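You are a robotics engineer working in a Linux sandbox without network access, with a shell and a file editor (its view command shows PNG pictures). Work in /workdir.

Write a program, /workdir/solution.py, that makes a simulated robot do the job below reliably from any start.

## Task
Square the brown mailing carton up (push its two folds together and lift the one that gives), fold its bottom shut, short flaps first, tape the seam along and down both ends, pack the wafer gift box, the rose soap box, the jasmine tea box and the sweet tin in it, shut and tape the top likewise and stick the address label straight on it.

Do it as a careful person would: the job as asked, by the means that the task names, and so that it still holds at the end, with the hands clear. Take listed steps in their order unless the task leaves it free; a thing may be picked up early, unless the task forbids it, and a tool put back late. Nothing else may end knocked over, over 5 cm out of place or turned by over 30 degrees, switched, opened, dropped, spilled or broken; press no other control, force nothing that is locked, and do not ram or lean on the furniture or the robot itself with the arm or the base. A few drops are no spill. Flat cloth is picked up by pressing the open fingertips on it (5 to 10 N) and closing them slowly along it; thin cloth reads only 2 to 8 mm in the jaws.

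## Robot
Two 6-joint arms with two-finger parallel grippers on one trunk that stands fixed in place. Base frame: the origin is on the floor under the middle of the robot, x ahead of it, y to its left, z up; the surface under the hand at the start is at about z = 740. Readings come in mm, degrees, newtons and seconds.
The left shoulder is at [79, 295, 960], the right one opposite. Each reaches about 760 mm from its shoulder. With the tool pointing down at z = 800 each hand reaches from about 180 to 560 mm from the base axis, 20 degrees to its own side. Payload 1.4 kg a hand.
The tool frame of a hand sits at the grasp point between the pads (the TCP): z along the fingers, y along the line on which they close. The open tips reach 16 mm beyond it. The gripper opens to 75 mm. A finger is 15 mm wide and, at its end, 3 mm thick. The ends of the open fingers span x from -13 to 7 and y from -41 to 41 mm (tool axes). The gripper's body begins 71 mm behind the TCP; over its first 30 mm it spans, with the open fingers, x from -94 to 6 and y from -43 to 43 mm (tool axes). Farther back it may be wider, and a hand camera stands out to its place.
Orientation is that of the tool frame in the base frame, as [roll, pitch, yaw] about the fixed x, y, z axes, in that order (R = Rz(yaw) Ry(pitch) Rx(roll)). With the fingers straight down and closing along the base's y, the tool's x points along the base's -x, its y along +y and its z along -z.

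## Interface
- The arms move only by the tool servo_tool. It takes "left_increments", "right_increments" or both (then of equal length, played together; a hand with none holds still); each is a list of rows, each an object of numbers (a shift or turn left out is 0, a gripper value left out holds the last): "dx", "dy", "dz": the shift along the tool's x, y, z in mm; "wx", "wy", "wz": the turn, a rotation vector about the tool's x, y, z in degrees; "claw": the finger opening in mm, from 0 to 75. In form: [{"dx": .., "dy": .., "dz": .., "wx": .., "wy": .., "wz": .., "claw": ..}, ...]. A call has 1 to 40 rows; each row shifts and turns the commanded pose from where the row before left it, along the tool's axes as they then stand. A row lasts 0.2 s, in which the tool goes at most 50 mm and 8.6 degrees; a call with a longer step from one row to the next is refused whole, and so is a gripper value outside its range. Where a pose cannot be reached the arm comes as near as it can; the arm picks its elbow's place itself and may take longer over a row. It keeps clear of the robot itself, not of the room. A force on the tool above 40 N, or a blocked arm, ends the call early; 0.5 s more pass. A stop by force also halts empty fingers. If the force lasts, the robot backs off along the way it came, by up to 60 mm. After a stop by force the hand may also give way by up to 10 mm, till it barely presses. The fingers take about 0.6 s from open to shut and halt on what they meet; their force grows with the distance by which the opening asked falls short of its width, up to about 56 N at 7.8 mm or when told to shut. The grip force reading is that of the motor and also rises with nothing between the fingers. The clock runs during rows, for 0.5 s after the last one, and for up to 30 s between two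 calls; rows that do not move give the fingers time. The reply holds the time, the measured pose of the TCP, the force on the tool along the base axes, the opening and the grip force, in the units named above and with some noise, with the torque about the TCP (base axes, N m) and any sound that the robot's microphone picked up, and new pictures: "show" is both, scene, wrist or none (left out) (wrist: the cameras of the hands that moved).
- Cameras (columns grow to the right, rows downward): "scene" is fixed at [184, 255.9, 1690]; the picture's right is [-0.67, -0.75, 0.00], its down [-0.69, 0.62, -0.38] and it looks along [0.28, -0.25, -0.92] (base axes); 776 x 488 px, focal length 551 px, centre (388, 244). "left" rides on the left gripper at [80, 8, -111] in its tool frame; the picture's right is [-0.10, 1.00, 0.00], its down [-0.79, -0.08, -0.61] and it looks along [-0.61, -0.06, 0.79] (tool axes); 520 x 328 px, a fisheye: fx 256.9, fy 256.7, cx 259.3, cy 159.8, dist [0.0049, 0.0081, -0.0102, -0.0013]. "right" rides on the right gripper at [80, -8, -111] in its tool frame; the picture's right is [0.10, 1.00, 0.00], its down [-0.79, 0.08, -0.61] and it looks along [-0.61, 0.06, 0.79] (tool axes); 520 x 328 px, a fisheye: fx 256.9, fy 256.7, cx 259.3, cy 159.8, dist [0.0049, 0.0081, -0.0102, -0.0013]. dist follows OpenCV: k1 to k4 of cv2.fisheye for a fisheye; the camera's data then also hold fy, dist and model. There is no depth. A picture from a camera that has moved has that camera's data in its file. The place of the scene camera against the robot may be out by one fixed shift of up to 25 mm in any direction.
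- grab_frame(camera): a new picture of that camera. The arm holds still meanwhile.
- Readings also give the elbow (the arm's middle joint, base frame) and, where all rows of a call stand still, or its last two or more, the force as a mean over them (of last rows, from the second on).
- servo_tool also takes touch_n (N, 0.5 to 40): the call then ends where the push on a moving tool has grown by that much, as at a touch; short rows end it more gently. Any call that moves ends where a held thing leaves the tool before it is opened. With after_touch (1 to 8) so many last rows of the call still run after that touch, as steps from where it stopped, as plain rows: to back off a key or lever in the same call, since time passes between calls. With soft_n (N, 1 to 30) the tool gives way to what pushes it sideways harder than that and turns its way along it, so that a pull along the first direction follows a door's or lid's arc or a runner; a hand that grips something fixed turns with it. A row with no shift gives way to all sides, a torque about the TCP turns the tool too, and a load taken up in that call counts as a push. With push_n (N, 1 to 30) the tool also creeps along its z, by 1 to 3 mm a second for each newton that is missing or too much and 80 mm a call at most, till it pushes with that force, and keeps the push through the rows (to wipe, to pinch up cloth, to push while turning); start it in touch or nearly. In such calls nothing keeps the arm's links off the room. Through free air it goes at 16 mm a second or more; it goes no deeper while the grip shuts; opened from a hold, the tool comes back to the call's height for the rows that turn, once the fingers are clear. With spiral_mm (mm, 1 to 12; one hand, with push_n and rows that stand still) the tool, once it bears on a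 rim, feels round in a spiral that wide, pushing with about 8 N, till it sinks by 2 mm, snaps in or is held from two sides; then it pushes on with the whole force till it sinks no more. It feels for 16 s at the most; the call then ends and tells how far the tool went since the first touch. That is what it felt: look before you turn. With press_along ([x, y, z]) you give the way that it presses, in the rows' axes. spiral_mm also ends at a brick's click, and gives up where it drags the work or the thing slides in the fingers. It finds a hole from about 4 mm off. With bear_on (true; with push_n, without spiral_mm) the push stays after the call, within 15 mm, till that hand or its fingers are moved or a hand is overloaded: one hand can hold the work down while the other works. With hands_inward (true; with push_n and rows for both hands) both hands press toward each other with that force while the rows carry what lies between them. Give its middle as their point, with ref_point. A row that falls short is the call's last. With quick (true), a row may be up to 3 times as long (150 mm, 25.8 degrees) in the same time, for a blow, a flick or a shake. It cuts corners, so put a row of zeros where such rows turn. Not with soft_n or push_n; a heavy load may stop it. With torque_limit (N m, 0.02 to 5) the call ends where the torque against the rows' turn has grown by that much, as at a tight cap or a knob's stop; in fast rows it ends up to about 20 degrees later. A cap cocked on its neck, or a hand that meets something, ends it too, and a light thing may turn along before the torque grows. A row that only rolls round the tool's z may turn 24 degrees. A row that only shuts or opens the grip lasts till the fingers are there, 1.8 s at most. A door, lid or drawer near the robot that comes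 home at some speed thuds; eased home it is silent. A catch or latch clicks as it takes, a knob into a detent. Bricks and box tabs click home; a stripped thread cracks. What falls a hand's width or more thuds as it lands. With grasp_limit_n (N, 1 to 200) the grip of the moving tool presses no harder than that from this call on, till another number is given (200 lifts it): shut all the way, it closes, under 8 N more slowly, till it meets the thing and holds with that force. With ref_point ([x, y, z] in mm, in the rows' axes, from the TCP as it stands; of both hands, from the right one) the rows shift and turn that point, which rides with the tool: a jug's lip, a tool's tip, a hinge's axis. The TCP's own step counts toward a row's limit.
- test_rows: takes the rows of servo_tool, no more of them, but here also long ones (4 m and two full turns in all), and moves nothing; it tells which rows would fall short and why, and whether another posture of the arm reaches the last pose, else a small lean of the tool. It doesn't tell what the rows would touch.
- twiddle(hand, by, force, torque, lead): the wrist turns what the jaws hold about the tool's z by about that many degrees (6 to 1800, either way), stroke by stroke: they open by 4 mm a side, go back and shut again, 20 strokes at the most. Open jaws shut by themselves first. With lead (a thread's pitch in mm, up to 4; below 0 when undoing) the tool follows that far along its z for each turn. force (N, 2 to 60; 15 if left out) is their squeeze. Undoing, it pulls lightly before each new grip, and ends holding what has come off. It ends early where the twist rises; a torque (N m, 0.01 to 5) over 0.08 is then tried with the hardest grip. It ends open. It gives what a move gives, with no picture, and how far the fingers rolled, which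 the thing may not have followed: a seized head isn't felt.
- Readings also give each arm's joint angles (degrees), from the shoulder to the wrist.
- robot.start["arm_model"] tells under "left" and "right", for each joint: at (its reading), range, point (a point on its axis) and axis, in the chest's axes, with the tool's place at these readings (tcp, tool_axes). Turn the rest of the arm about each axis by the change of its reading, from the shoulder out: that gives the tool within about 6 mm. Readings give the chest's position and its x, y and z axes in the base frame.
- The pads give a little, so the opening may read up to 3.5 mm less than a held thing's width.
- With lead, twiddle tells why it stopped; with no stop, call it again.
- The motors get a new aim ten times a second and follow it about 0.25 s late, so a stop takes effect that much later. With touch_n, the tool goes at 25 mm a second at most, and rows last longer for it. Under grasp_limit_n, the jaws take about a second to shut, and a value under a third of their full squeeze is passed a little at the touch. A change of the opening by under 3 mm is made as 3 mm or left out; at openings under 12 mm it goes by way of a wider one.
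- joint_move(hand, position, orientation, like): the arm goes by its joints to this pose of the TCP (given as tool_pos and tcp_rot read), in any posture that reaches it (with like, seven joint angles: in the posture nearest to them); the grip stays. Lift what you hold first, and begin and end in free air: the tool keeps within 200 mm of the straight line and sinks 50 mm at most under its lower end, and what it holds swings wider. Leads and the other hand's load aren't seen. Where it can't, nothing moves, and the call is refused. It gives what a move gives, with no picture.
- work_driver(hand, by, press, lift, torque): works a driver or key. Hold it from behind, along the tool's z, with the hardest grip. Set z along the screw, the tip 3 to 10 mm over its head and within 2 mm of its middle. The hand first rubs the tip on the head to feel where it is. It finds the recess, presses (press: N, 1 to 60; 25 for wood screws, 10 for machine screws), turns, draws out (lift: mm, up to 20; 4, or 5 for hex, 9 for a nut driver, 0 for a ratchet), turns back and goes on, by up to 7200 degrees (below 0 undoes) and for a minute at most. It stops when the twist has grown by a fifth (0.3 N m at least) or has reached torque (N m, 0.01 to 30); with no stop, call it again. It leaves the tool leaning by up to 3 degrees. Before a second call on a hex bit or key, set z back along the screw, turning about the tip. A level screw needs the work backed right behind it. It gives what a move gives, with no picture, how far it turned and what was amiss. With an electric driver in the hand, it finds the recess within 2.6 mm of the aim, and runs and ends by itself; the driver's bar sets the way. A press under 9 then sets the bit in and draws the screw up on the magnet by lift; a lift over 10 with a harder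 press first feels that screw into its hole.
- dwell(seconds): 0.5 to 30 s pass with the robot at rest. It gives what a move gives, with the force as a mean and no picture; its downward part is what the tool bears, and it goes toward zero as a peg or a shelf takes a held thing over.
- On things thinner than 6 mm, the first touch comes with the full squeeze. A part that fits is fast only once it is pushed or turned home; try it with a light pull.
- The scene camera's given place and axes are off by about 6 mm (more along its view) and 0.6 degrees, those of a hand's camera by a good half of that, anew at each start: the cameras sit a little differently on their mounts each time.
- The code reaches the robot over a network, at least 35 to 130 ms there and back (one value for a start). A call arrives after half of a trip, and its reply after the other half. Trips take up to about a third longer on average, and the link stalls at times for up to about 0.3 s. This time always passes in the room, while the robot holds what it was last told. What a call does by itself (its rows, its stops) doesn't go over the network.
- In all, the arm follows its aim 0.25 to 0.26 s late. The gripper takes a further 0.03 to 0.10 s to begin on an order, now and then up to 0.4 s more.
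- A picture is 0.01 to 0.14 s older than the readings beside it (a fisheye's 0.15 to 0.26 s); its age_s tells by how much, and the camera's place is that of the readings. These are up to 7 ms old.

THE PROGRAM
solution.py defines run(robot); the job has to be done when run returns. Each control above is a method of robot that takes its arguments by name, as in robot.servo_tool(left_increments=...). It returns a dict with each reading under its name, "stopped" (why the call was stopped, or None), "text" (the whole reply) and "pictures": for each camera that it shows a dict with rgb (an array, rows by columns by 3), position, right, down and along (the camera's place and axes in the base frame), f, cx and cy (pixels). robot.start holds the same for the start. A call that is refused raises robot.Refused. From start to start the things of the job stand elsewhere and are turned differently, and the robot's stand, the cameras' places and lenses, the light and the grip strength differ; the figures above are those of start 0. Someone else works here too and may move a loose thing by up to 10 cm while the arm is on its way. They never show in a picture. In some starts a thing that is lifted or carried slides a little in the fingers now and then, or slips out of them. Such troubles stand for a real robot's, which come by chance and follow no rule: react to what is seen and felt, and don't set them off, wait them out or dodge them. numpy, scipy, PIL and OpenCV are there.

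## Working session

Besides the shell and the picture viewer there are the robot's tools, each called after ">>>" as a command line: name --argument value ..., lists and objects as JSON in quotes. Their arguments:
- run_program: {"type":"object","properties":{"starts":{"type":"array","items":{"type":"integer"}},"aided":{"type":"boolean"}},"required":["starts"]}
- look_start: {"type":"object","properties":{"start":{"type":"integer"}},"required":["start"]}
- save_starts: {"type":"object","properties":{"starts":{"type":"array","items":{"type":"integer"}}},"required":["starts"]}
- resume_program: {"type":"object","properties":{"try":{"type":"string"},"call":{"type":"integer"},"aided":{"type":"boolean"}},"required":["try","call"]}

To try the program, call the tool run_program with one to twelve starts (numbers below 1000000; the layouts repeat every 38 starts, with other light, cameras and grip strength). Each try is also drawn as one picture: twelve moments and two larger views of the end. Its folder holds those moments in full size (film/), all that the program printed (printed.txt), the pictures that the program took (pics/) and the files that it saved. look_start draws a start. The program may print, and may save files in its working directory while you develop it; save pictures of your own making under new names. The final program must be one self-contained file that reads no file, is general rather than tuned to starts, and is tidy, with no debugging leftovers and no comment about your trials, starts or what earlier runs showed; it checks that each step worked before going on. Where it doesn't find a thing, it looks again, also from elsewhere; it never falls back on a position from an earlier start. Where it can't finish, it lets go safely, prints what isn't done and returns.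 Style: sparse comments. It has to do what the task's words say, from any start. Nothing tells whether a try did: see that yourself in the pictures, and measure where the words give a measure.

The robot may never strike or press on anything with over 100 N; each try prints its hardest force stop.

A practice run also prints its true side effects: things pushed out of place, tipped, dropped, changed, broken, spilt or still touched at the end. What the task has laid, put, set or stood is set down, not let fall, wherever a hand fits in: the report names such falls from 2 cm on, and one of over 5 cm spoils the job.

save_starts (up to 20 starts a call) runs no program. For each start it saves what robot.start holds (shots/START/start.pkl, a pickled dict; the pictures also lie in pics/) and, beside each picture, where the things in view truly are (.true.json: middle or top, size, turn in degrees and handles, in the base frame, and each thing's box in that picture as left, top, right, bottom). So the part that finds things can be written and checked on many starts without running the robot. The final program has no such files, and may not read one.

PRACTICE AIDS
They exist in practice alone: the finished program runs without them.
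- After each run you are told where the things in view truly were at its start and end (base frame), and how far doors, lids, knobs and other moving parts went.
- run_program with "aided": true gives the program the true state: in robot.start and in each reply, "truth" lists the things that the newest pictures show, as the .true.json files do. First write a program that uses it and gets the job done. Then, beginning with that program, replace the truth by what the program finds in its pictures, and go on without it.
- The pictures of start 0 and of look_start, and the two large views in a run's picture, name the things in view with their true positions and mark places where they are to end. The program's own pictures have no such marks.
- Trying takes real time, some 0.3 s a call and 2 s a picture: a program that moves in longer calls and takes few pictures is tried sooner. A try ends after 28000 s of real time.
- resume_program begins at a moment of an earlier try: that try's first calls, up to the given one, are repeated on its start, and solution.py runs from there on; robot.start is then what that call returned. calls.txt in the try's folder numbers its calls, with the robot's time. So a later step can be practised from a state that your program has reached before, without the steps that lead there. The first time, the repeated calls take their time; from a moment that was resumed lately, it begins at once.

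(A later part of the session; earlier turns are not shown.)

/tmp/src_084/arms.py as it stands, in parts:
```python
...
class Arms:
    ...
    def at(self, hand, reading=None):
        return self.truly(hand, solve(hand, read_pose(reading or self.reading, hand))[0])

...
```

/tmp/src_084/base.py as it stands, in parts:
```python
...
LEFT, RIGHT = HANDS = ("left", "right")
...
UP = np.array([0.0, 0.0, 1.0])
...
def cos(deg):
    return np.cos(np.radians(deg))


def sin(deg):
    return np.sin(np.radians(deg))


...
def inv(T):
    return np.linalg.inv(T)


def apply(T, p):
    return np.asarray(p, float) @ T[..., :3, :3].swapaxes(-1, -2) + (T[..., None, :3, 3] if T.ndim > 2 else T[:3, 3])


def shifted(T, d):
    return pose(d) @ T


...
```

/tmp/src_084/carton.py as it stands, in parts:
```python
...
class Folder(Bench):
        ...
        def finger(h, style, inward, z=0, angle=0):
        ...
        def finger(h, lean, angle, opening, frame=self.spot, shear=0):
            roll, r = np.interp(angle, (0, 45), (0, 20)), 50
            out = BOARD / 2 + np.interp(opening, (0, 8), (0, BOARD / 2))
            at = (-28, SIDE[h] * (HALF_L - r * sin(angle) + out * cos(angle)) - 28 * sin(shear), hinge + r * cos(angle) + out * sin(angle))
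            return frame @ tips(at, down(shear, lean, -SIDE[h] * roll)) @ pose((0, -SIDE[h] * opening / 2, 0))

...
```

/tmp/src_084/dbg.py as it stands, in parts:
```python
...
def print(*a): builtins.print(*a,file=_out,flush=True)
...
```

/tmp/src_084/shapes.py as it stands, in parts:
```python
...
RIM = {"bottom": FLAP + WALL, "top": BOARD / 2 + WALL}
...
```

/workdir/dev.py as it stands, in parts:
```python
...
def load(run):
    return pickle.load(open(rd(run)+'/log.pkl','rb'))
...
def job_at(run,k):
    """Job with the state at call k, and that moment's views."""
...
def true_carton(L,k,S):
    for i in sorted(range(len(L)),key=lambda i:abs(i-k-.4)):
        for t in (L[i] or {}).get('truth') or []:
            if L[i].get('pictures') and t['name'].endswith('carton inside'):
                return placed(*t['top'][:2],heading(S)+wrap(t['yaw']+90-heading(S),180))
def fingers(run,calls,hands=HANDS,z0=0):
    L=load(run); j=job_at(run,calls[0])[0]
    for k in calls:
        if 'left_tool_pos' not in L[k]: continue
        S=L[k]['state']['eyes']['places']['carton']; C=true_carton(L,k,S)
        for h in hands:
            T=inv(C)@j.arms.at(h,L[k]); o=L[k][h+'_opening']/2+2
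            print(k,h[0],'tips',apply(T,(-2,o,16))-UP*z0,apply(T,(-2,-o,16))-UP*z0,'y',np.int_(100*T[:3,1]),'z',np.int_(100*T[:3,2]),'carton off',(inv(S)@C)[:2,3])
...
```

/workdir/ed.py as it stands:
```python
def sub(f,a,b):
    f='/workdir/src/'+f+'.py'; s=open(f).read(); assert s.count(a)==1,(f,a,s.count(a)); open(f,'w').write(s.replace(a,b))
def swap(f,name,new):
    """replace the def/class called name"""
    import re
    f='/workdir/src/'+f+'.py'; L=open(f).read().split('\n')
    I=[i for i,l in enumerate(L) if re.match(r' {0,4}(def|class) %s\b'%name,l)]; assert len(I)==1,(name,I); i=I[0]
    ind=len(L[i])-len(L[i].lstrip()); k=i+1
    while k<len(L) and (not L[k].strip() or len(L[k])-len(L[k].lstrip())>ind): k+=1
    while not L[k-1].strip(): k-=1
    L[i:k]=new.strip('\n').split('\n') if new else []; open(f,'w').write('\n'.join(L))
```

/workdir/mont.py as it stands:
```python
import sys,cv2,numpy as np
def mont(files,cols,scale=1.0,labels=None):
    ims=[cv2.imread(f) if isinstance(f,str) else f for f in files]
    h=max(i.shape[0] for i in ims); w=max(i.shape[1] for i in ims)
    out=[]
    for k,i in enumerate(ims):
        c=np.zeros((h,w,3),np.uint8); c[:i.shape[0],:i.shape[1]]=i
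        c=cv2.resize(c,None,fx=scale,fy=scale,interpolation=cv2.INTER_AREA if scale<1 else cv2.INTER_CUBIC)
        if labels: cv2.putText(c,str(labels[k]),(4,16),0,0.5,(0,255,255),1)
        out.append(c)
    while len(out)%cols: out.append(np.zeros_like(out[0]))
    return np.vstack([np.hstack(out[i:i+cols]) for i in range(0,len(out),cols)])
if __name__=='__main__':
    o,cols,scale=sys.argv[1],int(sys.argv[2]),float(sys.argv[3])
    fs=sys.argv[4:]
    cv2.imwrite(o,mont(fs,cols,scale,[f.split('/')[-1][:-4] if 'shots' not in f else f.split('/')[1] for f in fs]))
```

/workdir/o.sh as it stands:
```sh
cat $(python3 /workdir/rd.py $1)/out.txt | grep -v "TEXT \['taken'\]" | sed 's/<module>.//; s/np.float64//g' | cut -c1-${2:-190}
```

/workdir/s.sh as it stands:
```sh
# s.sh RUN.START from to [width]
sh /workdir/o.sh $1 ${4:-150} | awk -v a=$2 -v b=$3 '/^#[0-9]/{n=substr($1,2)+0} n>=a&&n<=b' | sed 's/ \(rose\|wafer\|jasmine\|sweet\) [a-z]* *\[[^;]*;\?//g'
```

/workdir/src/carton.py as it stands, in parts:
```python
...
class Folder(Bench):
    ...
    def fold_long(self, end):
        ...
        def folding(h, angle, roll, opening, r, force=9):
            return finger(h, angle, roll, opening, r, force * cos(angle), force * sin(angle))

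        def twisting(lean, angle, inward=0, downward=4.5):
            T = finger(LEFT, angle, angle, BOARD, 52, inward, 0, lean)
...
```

View /workdir/v/a.png

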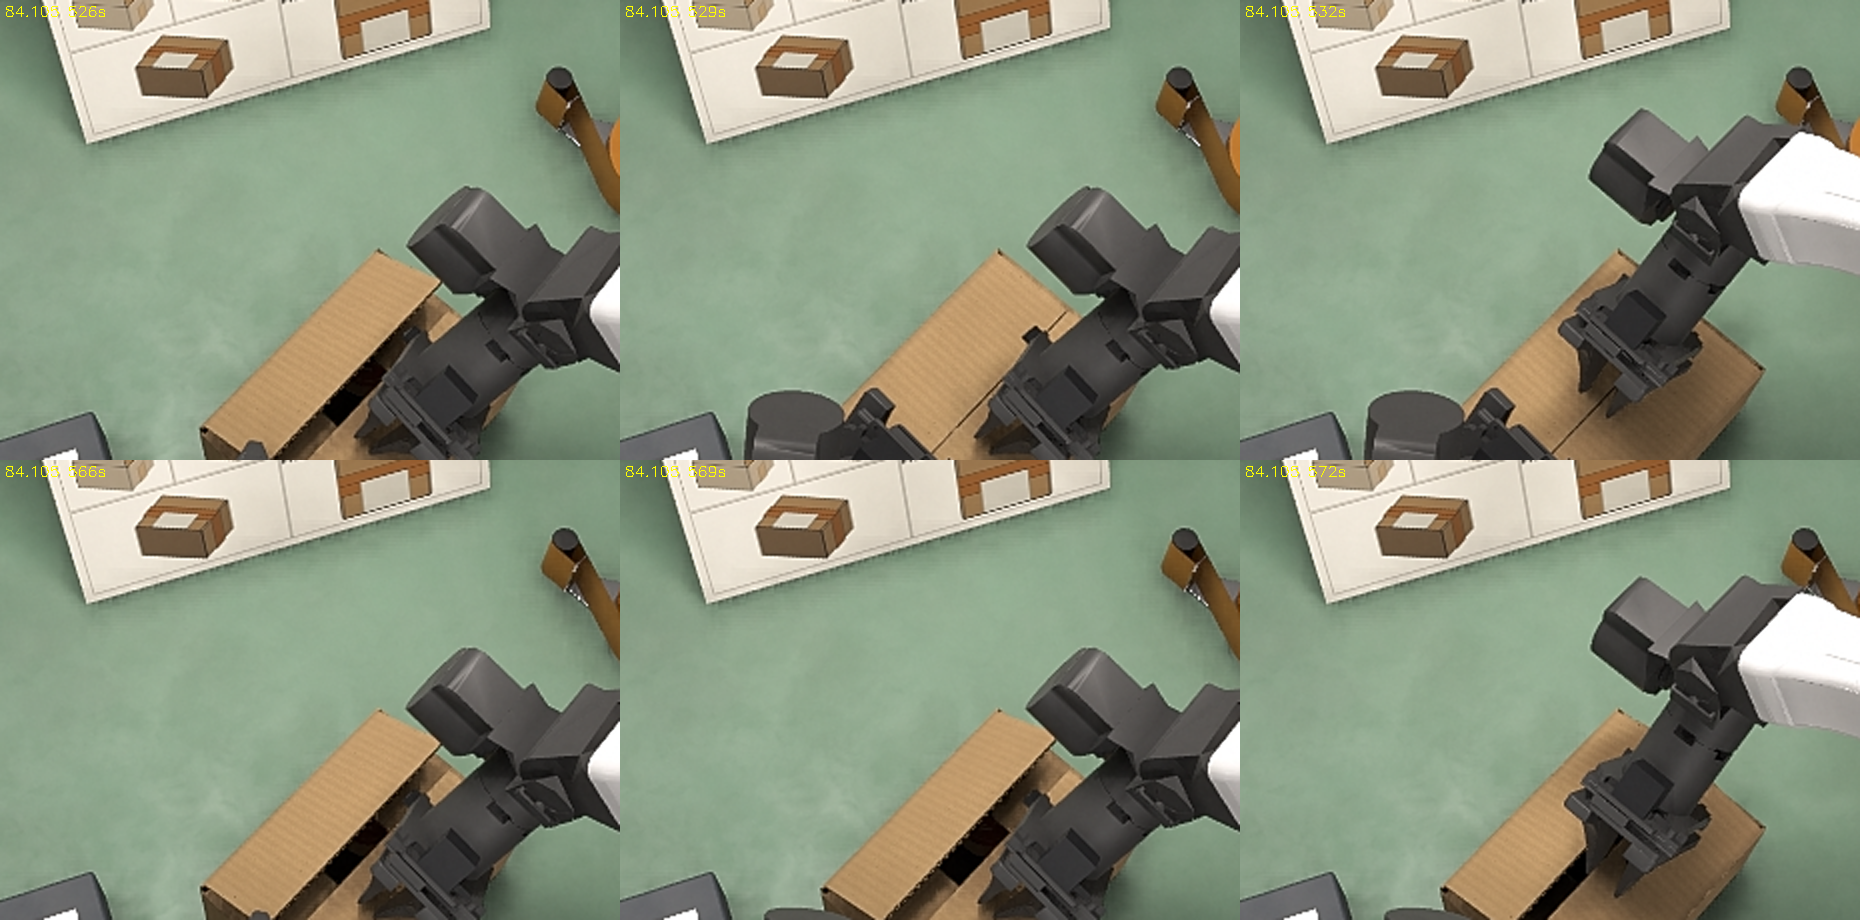

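```bash
cd /workdir && cat src/dbg.py | head -112; grep -n "^def \|^class " dev.py; grep -n "HALF_W\b.*=\|def pressing" -A0 src/base.py src/shapes.py; sed -n '/^def wind_up/,/^def pressing/p;/^def pressing/,/^$/p' src/base.py
```

```text
import pickle,builtins,base64,traceback,time,copy
_out=open('out.txt','w')
def print(*a): builtins.print(*a,file=_out,flush=True)
np.set_printoptions(precision=1,suppress=True,linewidth=170)
STATE=None
TRUTH={}
def short(n): return n.replace('brown mailing carton','c')
class Proxy:
    def __init__(s,r):
        s.r=r; s.start=r.start; s.Refused=r.Refused; s.log=[]; s.job=None; s.quiet=False
    def snap(s):
        j=s.job
        if j is None: return None
        return copy.deepcopy({n:{k:v for k,v in o.__dict__.items() if k not in('robot','room','arms','eyes','reading','shapes','doubts','take_stock','glance','survey')} for n,o in parts(j).items()}|dict(lies={n:LIES[n].index(j.eyes.shapes[n]) for n in LIES},doubts=[n for n in LIES if len(j.eyes.doubts.get(n) or ())>1],shape=(j.eyes.shapes['carton'].made,j.eyes.shapes['carton'].angles) if 'carton' in j.eyes.shapes else None))
    def note(s,r):
        s.log.append(dict(r))
        if r.get('pictures') and r.get('truth'):
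            f={short(t['name']):t for t in r['truth']}; TRUTH.update(f)
            for t in f.values(): t['call']=len(s.log)-1
            print('    T',' '.join('%s=%d'%(''.join(w[0] for w in n.split()[1:]),t['now']) for n,t in sorted(f.items()) if 'now' in t),*['%s %s %s %s;'%(n[:8],np.int_(t.get('centre',t.get('top'))),t.get('yaw'),t.get('tilt','')) for n,t in f.items() if n in WATCH])
    def __getattr__(s,name):
        def call(**k):
            if s.log and s.log[-1] is not None: s.log[-1].setdefault('state',s.snap())
            r=getattr(s.r,name)(**k)
            if name=='servo_tool':
                st=[f.name for f in traceback.extract_stack() if f.name not in('call','send','move','go','run','main','<lambda>','attempt')][-2:]
                for h in HANDS:
                    if h+'_increments' in k:
                        print('#%d'%len(s.log),'/'.join(st),h[0],'t',r['t'],np.int_(np.round(r[h+'_tool_pos'])),'e',np.int_(np.round(vec(*r[h+'_tool_pos'])-s.job.arms.aim[h][:3,3])),'F',vec(*(r.get(h+'_mean force') or r[h+'_contact_force'])),'op',r[h+'_opening'])
            extra=[l[:220] for l in r['text'].split('\n') if l and not l.startswith(('left_','right_','chest','t:','left joints','right joints','stops so far')) and 'png' not in l]
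            if extra: print('  TEXT',extra)
            s.note(r); gun_report(s.job,r)
            return r
        return call
WATCH=['c inside']
def parts(j): return dict(job=j,**{n:getattr(j,n) for n in('arms','room','eyes') if hasattr(j,n)})
def mark(name):
    P.log[-1]['state']=P.snap(); print('=== %s at call %d%s'%(name,len(P.log)-1,'' if 't' in P.log[-1] else ' (no readings)'))
def pic(*cams):
    for c in cams: P.grab_frame(camera=c)
def run(robot):
    global P
    P=Proxy(robot)
    st=pickle.loads(base64.b64decode(STATE)) if STATE else None
    if st: P.log=[None]*st['n']; P.start=dict(st['reading'],**robot.start); TRUTH.update(st['truth'])
    P.note(P.start)
    j=P.job=Job(P)
    if st:
        for n,o in parts(j).items(): o.__dict__.update(st['state'].get(n,{}))
        j.eyes.shapes.update({n:LIES[n][i] for n,i in st['state'].get('lies',{}).items()}); j.eyes.doubts.update({n:LIES[n] for n in LIES if n in st['state'].get('doubts',()) or n not in j.eyes.places})
        if st['state'].get('shape'):
            (a,k),an=st['state']['shape']; j.eyes.shapes['carton']=carton_shape(*a,**k); j.eyes.shapes['carton'].angles=an
    try: main(j)
    except Exception: print(traceback.format_exc()[-1500:])
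    finally:
        mark('end'); pickle.dump(P.log,open('log.pkl','wb'))
VERB=[False]; LOUD=[]
_ease=Arms.ease
def ease(s,hand,poses,skip=(),opening=None,other=True):
    v=_ease(s,hand,poses,skip,opening,other)
    if VERB[0] and np.ndim(v)==0:
        q,sp=solve(hand,np.reshape(poses,(-1,4,4))); k=int(np.argmin(sp)); b=s.balls(hand,q,opening)
        G={n:np.min([block_gap(x,b[0])-b[1] for x in S],0) for n,S in s.room.solids.items() if n not in skip and S}
        n=min(G,key=lambda n:G[n].min())
        print('      ease %s %.0f: spare %.0f at %d %s; %s %.0f at %s; other %.0f'%(hand,v,sp[k],k,np.int_(q[k]),n,G[n].min(),np.int_(np.unravel_index(G[n].argmin(),G[n].shape)),balls_gap(b,s.balls(OTHER[hand])).min() if other else 999))
    return v
Arms.ease=ease
_choose=choose
def choose(options,rate,what,enough=6):
    t=time.time(); R=[]
    def r(o): R.append((rate(o),o)); return R[-1][0]
    VERB[0]=what in LOUD
    try: return _choose(options,r,what,enough)
    finally:
        sc,ch=max(R,key=lambda p:p[0],default=(-99,None))
        f=lambda c:'T(%d,%d,%d,%d)'%(*c[:3,3],heading(c)) if isinstance(c,np.ndarray) and c.shape==(4,4) else '('+' '.join(map(f,c))+')' if isinstance(c,(tuple,list)) else str(c)
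        print('   chose',what,'%.1f'%sc,f(ch)[:100],'(%d, %.1fs)'%(len(R),time.time()-t))
        if sc<0 and R: VERB[0]=True; rate(ch)
        VERB[0]=False
CS=[None]; _cs=carton_shape
def carton_shape(*a,**k): s=_cs(*a,**k); s.made=(a,k); return s
def steps(j,upto=99,limit=7):
    n=0
    for i,(w,f,*a) in enumerate(j.steps()[:upto]):
        k=0
        while getattr(j,'done',0)<=i:
            try:
                if f(*a): j.done=i+1
            except (Trouble,P.Refused) as t:
                mark('TROUBLE in %s: %s [%s]'%(f.__name__,t,'/'.join(x.name for x in traceback.extract_tb(t.__traceback__)[2:] if x.name not in('go','move','send')))); n+=1
                if n>=limit: return
                j.let_go()
            k+=1; mark('%d %s %s %s'%(i,f.__name__,a,'done' if getattr(j,'done',0)>i else 'round'))
            if k>13: return print('TROUBLE: too many rounds')
def gun_report(j,r):
    ld=j.arms.load[RIGHT]
    if not ld or ld['name']!='gun' or 'carton' not in j.eyes.places: return
    S=j.eyes.places['carton']; G=j.arms.at(RIGHT,r if 'left_tool_pos' in r else None)@inv(ld['grip'])
    def d(G):
        L=inv(S)@G; h=-L[:3,0]
        return '%s a %.0f side %.0f twist %.0f'%(apply(L,ROLLER),atan(h[2],h[1]),np.degrees(np.arcsin(h[0])),np.degrees(np.arcsin(L[0,1])))
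    t=[t for t in r.get('truth') or [] if t['name']=='red tape gun' and r.get('pictures')]
    s=''
    if t:
        t=t[0]
        def res(w):
            R=turned(w)@G[:3,:3]
            return [*(R@vec(-93,-17.3,0)+t['centre']-t['handles'][0]),1.5*np.hypot(R[0,0],R[1,0])*wrap(heading(R)-t['yaw']),1.5*(np.degrees(np.arccos(np.clip(R[2,2],-1,1)))-t.get('tilt',0)),*(0.15*w)]
        s='| true '+d(pose(t['centre'],turned(least_squares(res,np.zeros(3)+.1).x)@G[:3,:3])@pose((0,0,-29)))
    if G[2,3]>TABLE+70 and (s or 'left_tool_pos' in r): print('      gun',d(G),s)
7:def box_edges(c,size,yaw):
11:def draw(v,edges,scale=2,img=None,col=(255,0,255),T=None):
17:def truth0(s):
22:def load(run):
24:def rectify(v,F,x0,x1,y0,y1,k=3,grid=20):
34:def overlay(v,parts,poses,edges=None,scale=2,others=()):
43:def bare(s=None):
48:def job_at(run,k):
61:def gaps(j,h,n=4):
64:def true_carton(L,k,S):
69:def fingers(run,calls,hands=HANDS,z0=0):
77:def surveyed(run):
79:def tipsof(run,ks,end):
85:def why(s,hand,poses,skip=(),opening=None):
91:def clean_pics(run):
98:def read_pic(f): return dict(json.load(open(f)),rgb=cv2.imread(f[:-4]+'png')[...,::-1].copy())
99:def clean_survey(run):
src/base.py:196:def pressing(hand, T, force, at=(-2, 0, 14)):
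--
src/shapes.py:6:HALF_W, HALF_L, WALL, FLAP, BOARD = 75.0, 105.0, 101.0, 76.5, 3.8
def wind_up(hand, q, force, at):
    """How far the soft joints must be led for the tool to exert a force at one of its points."""
    T, places, turns = chain(hand, q)
    point = T[..., :3, 3] + T[..., :3, :3] @ np.asarray(at, float)
    return (turns * np.cross(point[..., None, :] - places, np.asarray(force, float))).sum(-1) / STIFFNESS


def pressing(hand, T, force, at=(-2, 0, 14)):
def pressing(hand, T, force, at=(-2, 0, 14)):
    q = solve(hand, T)[0]
    return chain(hand, q + wind_up(hand, q, force, at))[0]
```

```bash
cd /workdir && sed -n '22,23p;43,90p' dev.py; cat rd.py; ls runs | grep -E "^0(7[0-9]|8)" | tr '\n' ' '
```

```text
def load(run):
    return pickle.load(open(rd(run)+'/log.pkl','rb'))
def bare(s=None):
    class F: start=pickle.load(open('/workdir/shots/0/start.pkl','rb'))
    a=Arms(F,Room())
    if s is not None: a.room.solids.update({n:SHAPES[n].blocks(T) for n,T in LAY[s].items() if n not in('table','flat carton')})
    return a
def job_at(run,k):
    """Job with the state at call k, and that moment's views."""
    L=load(run); n=max(i for i in range(k+1) if L[i] and 'left_tool_pos' in L[i]); r=dict(L[n]); r['pictures']=dict(r.get('pictures') or {})
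    for x in L[n+1:]:
        if 'left_tool_pos' in x: break
        r['pictures'].update(x['pictures'])
    class R: start=r
    j=Job(R); st=L[k]['state']
    for n,o in dict(job=j,arms=j.arms,room=j.room,eyes=j.eyes).items(): o.__dict__.update(st.get(n,{}))
    j.eyes.shapes.update({n:LIES[n][i] for n,i in st.get('lies',{}).items()})
    if st.get('shape'):
        (a,kw),an=st['shape']; j.eyes.shapes['carton']=carton_shape(*a,**kw); j.eyes.shapes['carton'].angles=an
    return j,{c:j.eyes.view(c) for c in r['pictures']}
def gaps(j,h,n=4):
    b=j.arms.balls(h); G=[(float(g.min()),name,int(g.argmin())) for name,S in j.room.solids.items() for g in [np.min([block_gap(x,b[0])-b[1] for x in S],0)]]
    return [(round(g),name,i) for g,name,i in sorted(G)[:n]], np.int_(solve(h,j.arms.at(h))[0])
def true_carton(L,k,S):
    for i in sorted(range(len(L)),key=lambda i:abs(i-k-.4)):
        for t in (L[i] or {}).get('truth') or []:
            if L[i].get('pictures') and t['name'].endswith('carton inside'):
                return placed(*t['top'][:2],heading(S)+wrap(t['yaw']+90-heading(S),180))
def fingers(run,calls,hands=HANDS,z0=0):
    L=load(run); j=job_at(run,calls[0])[0]
    for k in calls:
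        if 'left_tool_pos' not in L[k]: continue
        S=L[k]['state']['eyes']['places']['carton']; C=true_carton(L,k,S)
        for h in hands:
            T=inv(C)@j.arms.at(h,L[k]); o=L[k][h+'_opening']/2+2
            print(k,h[0],'tips',apply(T,(-2,o,16))-UP*z0,apply(T,(-2,-o,16))-UP*z0,'y',np.int_(100*T[:3,1]),'z',np.int_(100*T[:3,2]),'carton off',(inv(S)@C)[:2,3])
def surveyed(run):
    L=load(run); j,V=job_at(run,5); return j,[V['scene']]+[j.eyes.view(h,r) for r in L[1:5] for h in HANDS]
def tipsof(run,ks,end):
    L=load(run); j=job_at(run,ks[0])[0]; S=j.eyes.places['carton']
    for k in ks:
        def tip(h,s): return np.int_(np.round(apply(inv(S)@j.arms.at(h,L[k]),(-2,s*(L[k][h+'_opening']/2+2),16))-UP*RIM[end]))
        if 't' in L[k]: print(k,'L',tip(LEFT,1),tip(LEFT,-1),'R',tip(RIGHT,1),tip(RIGHT,-1),'F',*[np.int_(S[:3,:3].T@L[k][h+'_contact_force']) for h in HANDS])
        else: print(k,*['%s=%d'%(''.join(w[0] for w in t['name'].split()[3:]),t['now']) for t in L[k]['truth'] if 'now' in t and end in t['name']])
def why(s,hand,poses,skip=(),opening=None):
    poses=np.reshape(poses,(-1,4,4)); q=solve(hand,poses)[0]; m,sp=s.motors(hand,poses); k=int(np.argmin(sp)); b=s.balls(hand,q,opening)
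    G={n:np.min([block_gap(x,b[0])-b[1] for x in S],0) for n,S in s.room.solids.items() if not n.startswith(tuple(skip)) and S}
    r=s.balls(hand,m,opening); G['read']=np.min([block_gap(x,r[0])-r[1] for x in s.room.solids['robot']],0)+2
    N=sorted(G,key=lambda n:G[n].min())[:2]
    return 'spare %.0f at %d %s;'%(sp[k],k,np.int_(m[k]))+''.join(' %s %.0f at %s;'%(n,G[n].min(),np.int_(np.unravel_index(G[n].argmin(),G[n].shape))) for n in N)+' other %.0f'%balls_gap(b,s.balls(OTHER[hand])).min()
import glob
def rd(run):
    a,_,b=str(run).partition('.')
    return sorted(glob.glob(f'/workdir/runs/{int(a):03d}_start{b or "*"}'))[0]
if __name__=='__main__':
    import sys; print(rd(sys.argv[1]))
070_start20 071_start12 071_start16 071_start2 071_start20 071_start22 071_start24 071_start25 071_start3 071_start33 071_start34 071_start37 071_start7 072_start33 073_start33 074_start0 074_start17 074_start18 074_start19 074_start20 074_start21 074_start24 074_start3 074_start5 074_start6 075_start7 076_start20 076_start23 076_start26 076_start28 076_start3 076_start30 076_start31 076_start32 076_start36 076_start7 077_start38 077_start39 077_start40 077_start41 077_start42 077_start43 077_start44 077_start46 077_start47 077_start57 083_start46 084_start100 084_start105 084_start128 084_start130 084_start142 084_start164 084_start169 084_start185 084_start186 084_start39 
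```

```bash
cd /workdir && cat > /tmp/fl.py <<'E'
import re,glob,sys
from dev import *
for d in sorted(sum([glob.glob('runs/%s_start*'%r) for r in sys.argv[1:]],[])):
    run=d[5:8]+'.'+d.split('start')[1]
    txt=open(d+'/out.txt').read()
    ks=[int(m) for m in re.findall(r'#(\d+) seal/fold_long l .* op 3[12]\.\d',txt)]
    if not ks: continue
    L=load(run); j=job_at(run,ks[0])[0]
    for k in ks:
        if not L[k+1] or 't' not in L[k+1]: continue
        st=L[k]['state']; S=st['eyes']['places']['carton']; end=st['shape'][0][0][0]
        def tip(k,s=-1): 
            T=inv(S)@j.arms.at(LEFT,L[k]); o=L[k]['left_opening']/2+2
            return max((apply(T,(-2,s*o,16))-UP*RIM[end] for s in (1,-1)),key=lambda p:p[0])
        C=true_carton(L,k,S)
        print(run,k,end[:3],np.int_(st['shape'][1][1]),*[np.int_(tip(i)) for i in (k-2,k,k+1)],'F',round(L[k]['left_contact_force'][2]),'off',None if C is None else np.int_(apply(inv(S)@C,(0,85,0))[:2]-(0,85)))
E
export OMP_NUM_THREADS=1; PYTHONPATH=. python3 /tmp/fl.py 076 084
```

```text
Traceback (most recent call last):
  File "/tmp/fl.py", line 2, in <module>
    from dev import *
  File "/workdir/dev.py", line 2, in <module>
    from mont import mont
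  File "/workdir/mont.py", line 1, in <module>
    import sys,cv2,numpy as np
ModuleNotFoundError: No module named 'cv2'
```

```bash
cd /workdir && export OMP_NUM_THREADS=1; python3 - 076 084 < /tmp/fl.py
```

```text
076.20 154 bot -1 [25 85 31] [19 88 14] [18 91  3] F 7 off [-3  3]
076.20 341 bot 44 [27 85 32] [20 88 13] [28 95  4] F 8 off [ 0 -2]
076.20 655 top 0 [29 85 30] [29 90 18] [37 93  8] F 5 off [0 3]
076.20 786 top 53 [23 85 32] [25 91 14] [34 96  6] F 6 off [0 2]
076.23 107 bot -2 [27 85 29] [18 89 13] [21 90  4] F 6 off [-8  5]
076.23 399 top 0 [30 84 28] [24 89 16] [19 90  3] F 5 off [-2  3]
076.26 117 bot -4 [27 85 31] [17 88 16] [19 89  4] F 6 off [-9  2]
076.26 454 top 0 [26 85 31] [17 89 16] [17 89  4] F 8 off [-5  1]
076.28 104 bot -3 [26 85 30] [17 91 15] [19 92  3] F 6 off [-5 12]
076.28 487 top 0 [25 86 28] [17 93 14] [18 94  2] F 6 off [-1  8]
076.30 128 bot -2 [26 85 32] [17 88 15] [18 89  3] F 7 off [-3  3]
076.30 441 top 1 [25 85 32] [11 89 15] [15 93  4] F 6 off [-1  2]
076.31 119 bot -3 [26 85 30] [15 91 14] [16 92  2] F 8 off [-5  4]
076.31 458 top 0 [25 88 31] [12 91 15] [13 94  2] F 6 off [-1  0]
076.32 120 bot -1 [26 85 29] [16 89 13] [15 90  1] F 6 off [-4  5]
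076.32 455 top 0 [27 86 28] [13 92 12] [16 95  1] F 5 off [-2  2]
076.36 109 bot -2 [24 85 31] [15 89 15] [18 92  3] F 7 off [-6  5]
076.36 473 top 1 [25 85 33] [12 89 15] [14 93  3] F 6 off [-14   0]
076.7 138 bot -3 [28 86 31] [21 88 17] [18 89  3] F 7 off [0 7]
076.7 561 top 0 [27 84 33] [22 88 18] [17 89  4] F 5 off [0 6]
084.105 104 bot -2 [26 86 29] [18 92 13] [18 91  3] F 6 off [-10   4]
084.105 164 bot 52 [26 86 30] [15 90 11] [19 91  3] F 7 off [-4  2]
084.105 527 top 1 [27 83 27] [22 90 15] [15 88  3] F 8 off [-3  2]
084.105 567 top 51 [26 84 30] [ 15 100   7] [-11 147 -52] F 4 off [3 0]
084.105 599 top 51 [26 83 29] [ 13 102   4] [-10 146 -53] F 4 off [0 9]
084.105 630 top 52 [27 85 30] [15 98  8] [ -9 146 -52] F 7 off [ 0 11]
084.105 661 top 51 [26 84 30] [20 99  8] [-11 148 -55] F 8 off [-2 19]
084.105 692 top 52 [26 84 30] [25 98 11] [ -8 145 -53] F 6 off [-1 22]
084.128 104 bot -4 [26 86 32] [16 89 15] [16 90  3] F 6 off [-4  4]
084.128 526 top 0 [26 85 32] [18 87 16] [14 89  4] F 7 off [0 3]
084.130 149 bot -2 [27 84 29] [19 90 15] [20 89  3] F 7 off [-8  4]
084.130 515 top 0 [29 85 26] [21 91 13] [18 89  3] F 7 off [-3  1]
084.142 107 bot -2 [26 84 32] [18 88 14] [22 90  4] F 6 off [-6 10]
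084.142 491 top 1 [29 85 31] [28 90 16] [23 87  4] F 5 off [-14   7]
084.169 107 bot -1 [26 86 30] [17 90 13] [18 89  2] F 8 off [-9  2]
084.185 516 top 0 [29 85 25] [16 88 13] [16 88  2] F 6 off [ 0 -3]
084.186 515 top 1 [25 87 27] [16 93 11] [-11 144 -50] F 7 off [-16   0]
084.186 547 top 40 [25 84 28] [12 88 13] [12 93  1] F 7 off [-12   0]
084.39 123 bot -2 [25 85 31] [18 88 16] [16 89  4] F 7 off [-8  4]
084.39 474 top 0 [28 86 30] [22 90 17] [17 90  4] F 7 off [-1  3]
```

```bash
cd /workdir && python3 - <<'E'
from ed import *
sub('carton',"""            return finger(h, angle, roll, opening, r, force * cos(angle), force * sin(angle))

        def twisting""","""            return shifted(finger(h, angle, roll, opening, r, force * cos(angle), force * sin(angle)), -1.1 * force * S[:3, 1])

        def twisting""")
E
sh s.sh 084.164 60 100 170
```

```text
#60 steps/stand_up l t 113.4 [ 330 -178  903] e [ 8  3 -5] F [-1.8  1.9  1.3] op 59.7
#61 stand_up/grip l t 114.6 [ 333 -183  921] e [11 -2 13] F [-0.   0.4  1.2] op 2.7
#62 steps/stand_up l t 119.8 [518 -65 998] e [  3   5 -12] F [-7.3  3.4 -3.6] op 2.7
#63 steps/stand_up l t 121.5 [521 -68 981] e [7 2 6] F [ 2.5 -1.5  3.7] op 2.7
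#64 stand_up/grip l t 122.7 [519 -66 972] e [ 4  4 -4] F [ 1.8 -0.9  1.4] op 55.1
#65 steps/stand_up l t 124.2 [ 517  -66 1008] e [  6   5 -10] F [ 2.6 -2.5  1.7] op 55.1
=== 3 stand_up ['bottom'] round at call 65
#66 park/travel l t 128.4 [297 414 981] e [-3 -6  1] F [-0.2  0.8  0.3] op 74.9
    T bbf=-3 fbf=0 ftf=1 lbf=0 rbf=0 rtf=0 rw=83 c inside [440 -76 911] -72.0 ;
    T bbf=-3 fbf=0 ftf=1 lbf=0 rbf=0 rtf=0 rw=83 c inside [440 -76 911] -72.0 ;
    T bbf=-3 fbf=0 ftf=1 lbf=0 rbf=0 rtf=0 rw=83 c inside [440 -76 911] -72.0 ;
   carton [(890, 0.87, 136, 0), (164, 0.27, 81, 1)] [443 -86] 17 [-7 -1  0  0  0]
=== 3 stand_up ['bottom'] done at call 69 (no readings)
   carton [(901, 0.88, 135, 2), (891, 0.87, 136, 0), (888, 0.89, 134, 5)] [443 -86] 17 [-7 -1  0  0  0]
   chose fold the short flaps 10.6 25 (4, 0.0s)
#70 fold_short/travel r t 132.8 [ 437 -192 1016] e [ 1  3 -2] F [ 0.6 -0.2  1.2] op 69.9
#71 fold_short/travel l t 135.9 [ 375   17 1019] e [4 9 1] F [ 0.   2.6 -1. ] op 69.9
    T bbf=-3 bw=96 fbf=0 lbf=0 ltf=1 lw=83 rbf=0 rtf=0 rw=83 c inside [440 -76 911] -72.0 ; jasmine  
   moved? -3921
#73 seal/fold_short l t 137.3 [378  18 977] e [3 9 0] F [-0.4 -0.4 -0.2] op 69.9
#73 seal/fold_short r t 137.3 [ 440 -192  974] e [ 0  3 -4] F [-3.5 -1.5 -3.2] op 69.9
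#74 seal/fold_short l t 138.5 [378  18 977] e [3 9 0] F [-1.   0.9 -0.3] op 2.7
#74 seal/fold_short r t 138.5 [ 440 -192  974] e [ 0  3 -3] F [ 0.3 -0.1  0.2] op 2.7
#75 seal/fold_short l t 139.5 [378  10 978] e [4 9 0] F [-3.1  3.7  0.4] op 2.7
#75 seal/fold_short r t 139.5 [ 440 -200  974] e [ 3  3 -3] F [ 1.8  0.8 -1. ] op 2.7
#76 seal/fold_short l t 140.7 [379   3 977] e [ 3 10  0] F [-1.6  2.5 -1.3] op 29.6
#76 seal/fold_short r t 140.7 [ 436 -194  972] e [ 2  1 -5] F [ 0.9 -0.  -0.1] op 29.6
#77 seal/fold_short l t 149.3 [399 -24 893] e [ 42 -36  37] F [ 4.9 -5.1  6.9] op 28.9
#77 seal/fold_short r t 149.3 [ 442 -154  947] e [16 42 71] F [-9.7  3.3 24.4] op 32.7
#78 seal/fold_short l t 155.3 [399 -24 893] e [ 42 -36  37] F [ 4.2 -5.   6.5] op 28.9
#78 seal/fold_short r t 155.3 [ 442 -154  947] e [16 43 71] F [-9.4  3.6 23.9] op 32.7
#79 seal/fold_short l t 158.0 [ 388  -42 1028] e [ 6  8 -7] F [ 3.4 -3.3  1.6] op 29.6
#79 seal/fold_short r t 158.0 [ 416 -153 1030] e [ 1  2 -4] F [-0.3  1.  -0.7] op 30.0
=== 4 seal ['bottom'] round at call 79
#80 park/travel l t 161.3 [296 416 979] e [-4 -4 -1] F [0.1 0.4 0.3] op 74.9
#81 park/travel r t 163.8 [ 302 -416  978] e [ 2  4 -2] F [-1.5  1.1 -0.5] op 74.9
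    T bbf=-3 fbf=-1 ftf=-5 lw=87 rbf=32 rtf=-1 rw=87 c inside [439 -70 911] -69.0 ;
    T bbf=-3 fbf=-1 ftf=-5 lw=87 rbf=32 rtf=-1 rw=87 c inside [439 -70 911] -69.0 ;
    T bbf=-3 fbf=-1 ftf=-5 lw=87 rbf=32 rtf=-1 rw=87 c inside [439 -70 911] -69.0 ;
   carton [(795, 0.77, 126, 0), (795, 0.77, 126, 3), (698, 0.72, 126, 7)] [438 -76] 20 [-2 -4 93  0 78]
   gun [(236, 0.9, 78, 0)] [ 518 -558] -14 []
   wafer gift box [(125, 0.91, 71, 0)] [707 213] 26 []
   rose soap box [(135, 0.91, 133, 0)] [ 712 -161] 15 []
   jasmine tea box [(54, 0.9, 50, 0)] [677  -1] -37 []
  
   feeder [(144, 0.96, 26, 0)] [520 127] -28 []
   carton [(799, 0.78, 126, 0)] [438 -76] 20 [-2 -4 93  0 78]
   gun [(235, 0.9, 78, 0)] [ 517 -558] -14 []
   shift gun right  cost 0.1 [ 517 -558] -14 -> [ 520 -490] 45 z [ 0.2  0.  -1. ]
#85 hover/travel r t 169.0 [ 459 -562  840] e [-2  4 -3] F [-1.2  0.8 -0.7] op 74.9
    T lw=87 rbf=32 rtf=-1 rw=87 c inside [439 -70 911] -69.0 ; sweet 
    T lw=87 rbf=32 rtf=-1 rw=87 c inside [439 -70 911] -69.0 ; sweet 
   gun [(164, 0.75, 82, 0)] [ 517 -559] -14 []
#88 bring/pick r t 170.3 [ 461 -564  813] e [ 0  2 -1] F [-1.6  1.4  0.3] op 55.9
#89 pick/settle r t 171.9 [ 461 -564  771] e [ 0  2 -1] F [-0.5  0.5 -0.1] op 55.9
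#90 pick/settle r t 172.8 [ 460 -564  766] e [-1  3 -2] F [-0.9 -0.5  0.5] op 55.9
#91 pick/grip r t 174.0 [ 461 -565  766] e [-1  2 -2] F [ 2.6 -1.   1.1] op 21.7
#92 bring/pick r t 175.9 [ 462 -566  825] e [ 1  1 -8] F [ 7.7 -4.7 -4.4] op 21.7
#93 put/travel r t 178.3 [ 497 -541  830] e [ 0  2 -2] F [-4.4  2.2 -4.5] op 21.7
#94 put/settle r t 179.7 [ 498 -542  786] e [0 1 0] F [-0.4 -0.6 -4.5] op 21.7
#95 put/settle r t 180.7 [ 497 -540  780] e [ 0  0 -1] F [-0.3 -0.2 -3.5] op 21.7
#96 bring/put r t 182.3 [ 494 -540  767] e [-3  1  1] F [-3.1  0.2  1. ] op 21.7
#97 put/grip r t 183.7 [ 494 -540  767] e [-3  0  1] F [-0.1 -0.4 -0.1] op 55.9
#98 bring/put r t 185.0 [ 496 -540  830] e [ -2   3 -12] F [ 5.4 -3.1 -0.4] op 55.9
    T lw=87 rbf=32 rtf=-1 rw=87 c inside [439 -70 911] -69.0 ; sweet 
    T lw=87 rbf=32 rtf=-1 rw=87 c inside [439 -70 911] -69.0 ; sweet 
    T lw=87 rbf=32 rtf=-1 rw=87 c inside [439 -70 911] -69.0 ; sweet 
   gun [(153, 0.63, 54, 0), (152, 0.63, 54, 0), (151, 0.62, 54, 0)] [ 517 -487] 45 []
```

```bash
cd /workdir && export OMP_NUM_THREADS=1; ls runs/084_start164/film; python3 - <<'E'
from dev import *
fingers('84.164',[75,76,77,78],z0=RIM['bottom'])
print(RIM)
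L=load('84.164')
for k in (82,):
    for t in L[k]['truth']:
        if 'now' in t: print(t['name'],t['now'])
E
tail -30 runs/084_start164/printed.txt | cut -c1-400; ls runs/084_start164
```

```text
00_0s.png
01_32s.png
02_57s.png
03_77s.png
04_111s.png
05_128s.png
06_169s.png
07_191s.png
08_233s.png
09_295s.png
10_340s.png
11_348s.png
75 l tips [-30.1  98.7  47.9] [-30.3  92.   47.9] y [ 2 99  0] z [ 42  -1 -90] carton off [ 4.1 13.4]
75 r tips [ -32.6 -116.6   46.5] [ -32.8 -123.3   46.5] y [ 2 99  0] z [ 42  -1 -90] carton off [ 4.1 13.4]
76 l tips [-30.9 105.   47.5] [-31.5  71.4  47.6] y [ 1 99  0] z [ 42   0 -90] carton off [ 4.1 13.4]
76 r tips [-34.5 -96.6  44.4] [ -35.1 -130.2   44.5] y [ 1 99  0] z [ 42   0 -90] carton off [ 4.1 13.4]
77 l tips [-15.9  64.2 -37.6] [-21.7  33.3 -27.9] y [ 17  93 -29] z [ 41 -34 -84] carton off [ 4.9 19.4]
77 r tips [-20.7 -59.7  25.2] [-17.7 -94.5  14. ] y [-8 94 30] z [ 54  30 -78] carton off [ 4.9 19.4]
78 l tips [-15.9  64.2 -37.6] [-21.7  33.3 -27.9] y [ 17  93 -29] z [ 41 -34 -84] carton off [ 4.9 19.4]
78 r tips [-20.7 -59.6  25.2] [-17.6 -94.4  14. ] y [-8 94 30] z [ 54  30 -78] carton off [ 4.9 19.4]
{'bottom': 177.5, 'top': 102.9}
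brown mailing carton right bottom flap 32.5
brown mailing carton right wall 87.4
brown mailing carton front bottom flap -1.4
brown mailing carton right top flap -1.4
brown mailing carton front top flap -5.7
brown mailing carton left wall 87.4
brown mailing carton back bottom flap -3.2
calls.txt
film
film.png
log.pkl
out.txt
pics
printed.txt
solution.py
```

```bash
cd /workdir && cat > /tmp/fs.py <<'E'
import re,glob,sys
for d in sorted(sum([glob.glob('runs/%s_start*'%r) for r in sys.argv[1:]],[])):
    try: lines=open(d+'/out.txt').read().split('\n')
    except: continue
    for i,l in enumerate(lines):
        if 'chose fold the short' in l and 'fold_short/travel' in lines[i+1]:
            sh=[x for x in lines[:i] if x.startswith('   carton [')]
            tr=[m for x in lines[max(0,i-12):i+6] for m in re.findall(r' [lr]w=(\d+)',x)]
            F=[re.search(r'F \[(.*)\]',x).group(1).split()[2] for x in lines[i:i+30] if 'seal/fold_short' in x][8:10]
            print(d[5:].replace('_start','.'),sh[-1].split('[')[-1][:3] if sh else '',tr[-1:] ,*F,end=' | ')
    print()
E
python3 /tmp/fs.py 071 074 076 084 | grep -v '^$'
```

```text
071.12 -5  ['85'] 8.7 6.8 | 071.12  1  ['88'] 9.4 8.4 | 
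071.16 -7  ['82'] 7.9 7. | 071.16  1  ['88'] 7.8 8.9 | 
071.2 -7  ['82'] 7.3 8.3 | 071.2  2  ['87'] 8. 6.2 | 
071.22 -8  ['82'] 7.1 7.1 | 071.22  1  ['88'] 8.8 8.9 | 
071.24 -7  ['83'] 6.7 6.8 | 
071.25 -4  ['85'] 8.8 7.3 | 071.25  2  ['88'] 8.1 9.4 | 
071.3 -6  ['84'] 8.2 8. | 
071.33 -7  ['82'] 8.3 7.6 | 
071.34 -5  ['84'] 7.8 3.1 | 071.34  1  ['88'] 8.3 3.9 | 
071.37 -8  ['82'] 7.8 6.9 | 071.37  0  ['88'] 8.7 6.8 | 
071.7 -5  ['84'] 8.2 7.5 | 
074.0 -5  ['85'] 7.5 6.3 | 074.0  1  ['88'] 6.8 7.2 | 
074.17 -8  ['82'] 8.9 7.7 | 074.17  0  ['88'] 7.8 6.5 | 
074.18 -6  ['84'] 7.6 8.7 | 074.18  1  ['87'] 7.6 7.7 | 
074.19 -7  ['83'] 8. 9.7 | 074.19  1  ['89'] 8.3 7.6 | 
074.20 -6  ['83'] 7.1 10.6 | 
074.21 -6  ['84'] 7.6 6.8 | 074.21  0  ['88'] 8. 6.7 | 
074.24 -8  ['82'] 7.5 6. | 074.24  1  ['88'] 13.8 6.4 | 
074.3 -5  ['85'] 7. 8.5 | 074.3  2  ['88'] 6.4 7.9 | 074.3  0  ['88'] 10.6 19. | 
074.5 -6  ['83'] 7.2 8.1 | 074.5  1  ['88'] 7.9 8.9 | 
074.6 -8  ['82'] 8.1 6.8 | 074.6  0  ['88'] 8.4 7.7 | 
076.20 -6  ['83'] 7.7 7.7 | 076.20  2  ['87'] 7.4 8. | 
076.23 -5  ['85'] 8.2 6.3 | 076.23  1  ['88'] 8.5 8.2 | 
076.26 -8  ['82'] 8.7 8. | 076.26  2  ['88'] 7.4 7.9 | 
076.28 -5  ['84'] 7.7 7.7 | 076.28 0 0 ['89'] 6.9 6.8 | 
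076.3 -7  ['83'] 7.7 8.3 | 
076.30 -6  ['84'] 6.3 5.4 | 076.30  1  ['88'] 7.6 6.4 | 
076.31 -8  ['82'] 7.2 5.5 | 076.31  0  ['89'] 7.4 8.1 | 
076.32 -6  ['83'] 7.4 8.7 | 076.32  1  ['88'] 7. 7.6 | 
076.36 -7  ['83'] 8.2 7.4 | 076.36  1  ['88'] 7.4 7.1 | 
076.7 -7  ['82'] 8.7 10. | 076.7  2  ['87'] 6.9 10.1 | 
084.105 -7  ['83'] 6.6 6.4 | 084.105  0  ['89'] 7.9 7.2 | 
084.128 -6  ['83'] 8.8 7.3 | 084.128  1  ['88'] 7.8 6.4 | 
084.130 -5  ['84'] 8. 8.7 | 084.130  1  ['88'] 9. 9.2 | 
084.142 -7  ['82'] 8.3 7.6 | 084.142  2  ['88'] 8.2 5.4 | 
084.164 -7  ['83'] 6.9 24.4 | 
084.169 -6  ['84'] 8.5 7.8 | 
084.185 -6  ['84'] 7. 8.5 | 084.185 0 1 ['88'] 8.4 8. | 
084.186 -6  ['84'] 6.9 8.3 | 084.186  0  ['89'] 7.6 7.3 | 
084.39 -5  ['84'] 8.1 8.4 | 084.39  0  ['88'] 9.2 10.4 | 
```

```bash
cd /workdir && sh s.sh 084.164 38 58 170 | grep -v "^    T" | cut -c1-130; sh s.sh 084.164 38 58 170 | grep "^    T" | tail -2
```

```text
#38 square_up/travel l t 75.1 [422 -15 817] e [2 5 0] F [-1.8  1.3  0.4] op 6.1
#39 square_up/travel r t 76.9 [ 400 -431  818] e [-3  3 -1] F [-1.8  1.3  0.2] op 15.6
   flat carton [(267, 0.71, 111, 0)] [ 432 -146] -2 []
#43 steps/square_up l t 78.2 [424 -13 769] e [ 3  3 -1] F [0.6 0.  1.3] op 6.1
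#43 steps/square_up r t 78.2 [ 402 -429  770] e [-1  2 -1] F [ 0.5 -0.5  1.1] op 15.6
#44 steps/square_up l t 79.8 [422 -11 756] e [ 5  0 12] F [ 3.7 -1.4  3. ] op 6.1
#44 steps/square_up r t 79.8 [ 403 -430  760] e [ 1  4 11] F [-2.5  0.5  5.9] op 15.2
#45 steps/square_up l t 81.8 [421 -32 758] e [ 3 16  3] F [0.9 3.4 1.8] op 6.1
#45 steps/square_up r t 81.8 [ 403 -414  761] e [  2 -15   1] F [ 0.6 -5.3  2.2] op 15.2
#46 steps/square_up l t 84.6 [421 -35 758] e [  3  72 -27] F [ 1.  11.5  3.1] op 5.3
#46 steps/square_up r t 84.6 [ 405 -385  840] e [ 10 -54 -10] F [ -0.9 -11.5   4.8] op 14.4
level {'left': (1.4499514230891464), 'right': (4.06196904810281)} gave 31.468951494332487
#47 steps/square_up l t 87.1 [425 -95 757] e [  9  18 -14] F [-2.8  4.8  0.2] op 6.1
#47 steps/square_up r t 87.1 [ 406 -328  904] e [ 0 -3  1] F [-1.6 -1.2  1.8] op 15.6
#48 square_up/break_creases r t 88.1 [ 409 -318  908] e [ 1 -1 -2] F [ 1.  -1.7  1.1] op 44.5
#49 square_up/break_creases r t 89.5 [ 408 -301  889] e [-1  5 14] F [-1.8 -0.4  5.4] op 44.5
#50 square_up/break_creases l t 91.1 [428 -50 803] e [ 4  1 -9] F [ 0.8 -1.1 -0.3] op 6.1
#51 park/travel l t 94.5 [298 417 977] e [-2 -3 -3] F [3.9 1.7 0.2] op 74.5
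#52 square_up/break_creases r t 100.9 [ 408 -209  862] e [-1  1 14] F [-0.8 -2.9  8.6] op 44.5
#53 square_up/break_creases r t 103.9 [ 408 -321  943] e [ 0  4 -4] F [-2.6  1.8 -2.5] op 44.5
=== 2 square_up [] round at call 53
=== 2 square_up [] done at call 53
#54 park/travel r t 105.5 [ 302 -417  978] e [ 2  3 -2] F [ 1.3  0.  -0.5] op 74.9
   carton [(999, 0.88, 134, 0)] [ 432 -187] -4 [-1 -2  0  0  1]
   chose stand the carton up 20.2 (0 25 58 left) (6, 0.0s)
#58 stand_up/travel l t 111.2 [ 296 -174  963] e [11  4 -3] F [ 2.  -3.6 -0.5] op 59.7
   moved? -2474
    T bbf=0 btf=0 bw=91 fbf=0 ftf=0 lbf=0 rbf=0 rtf=0 rw=89 sweet ti 
    T bbf=0 btf=0 bw=91 fbf=0 lbf=0 ltf=1 lw=89 rbf=0 rtf=0 rw=89 swe
```

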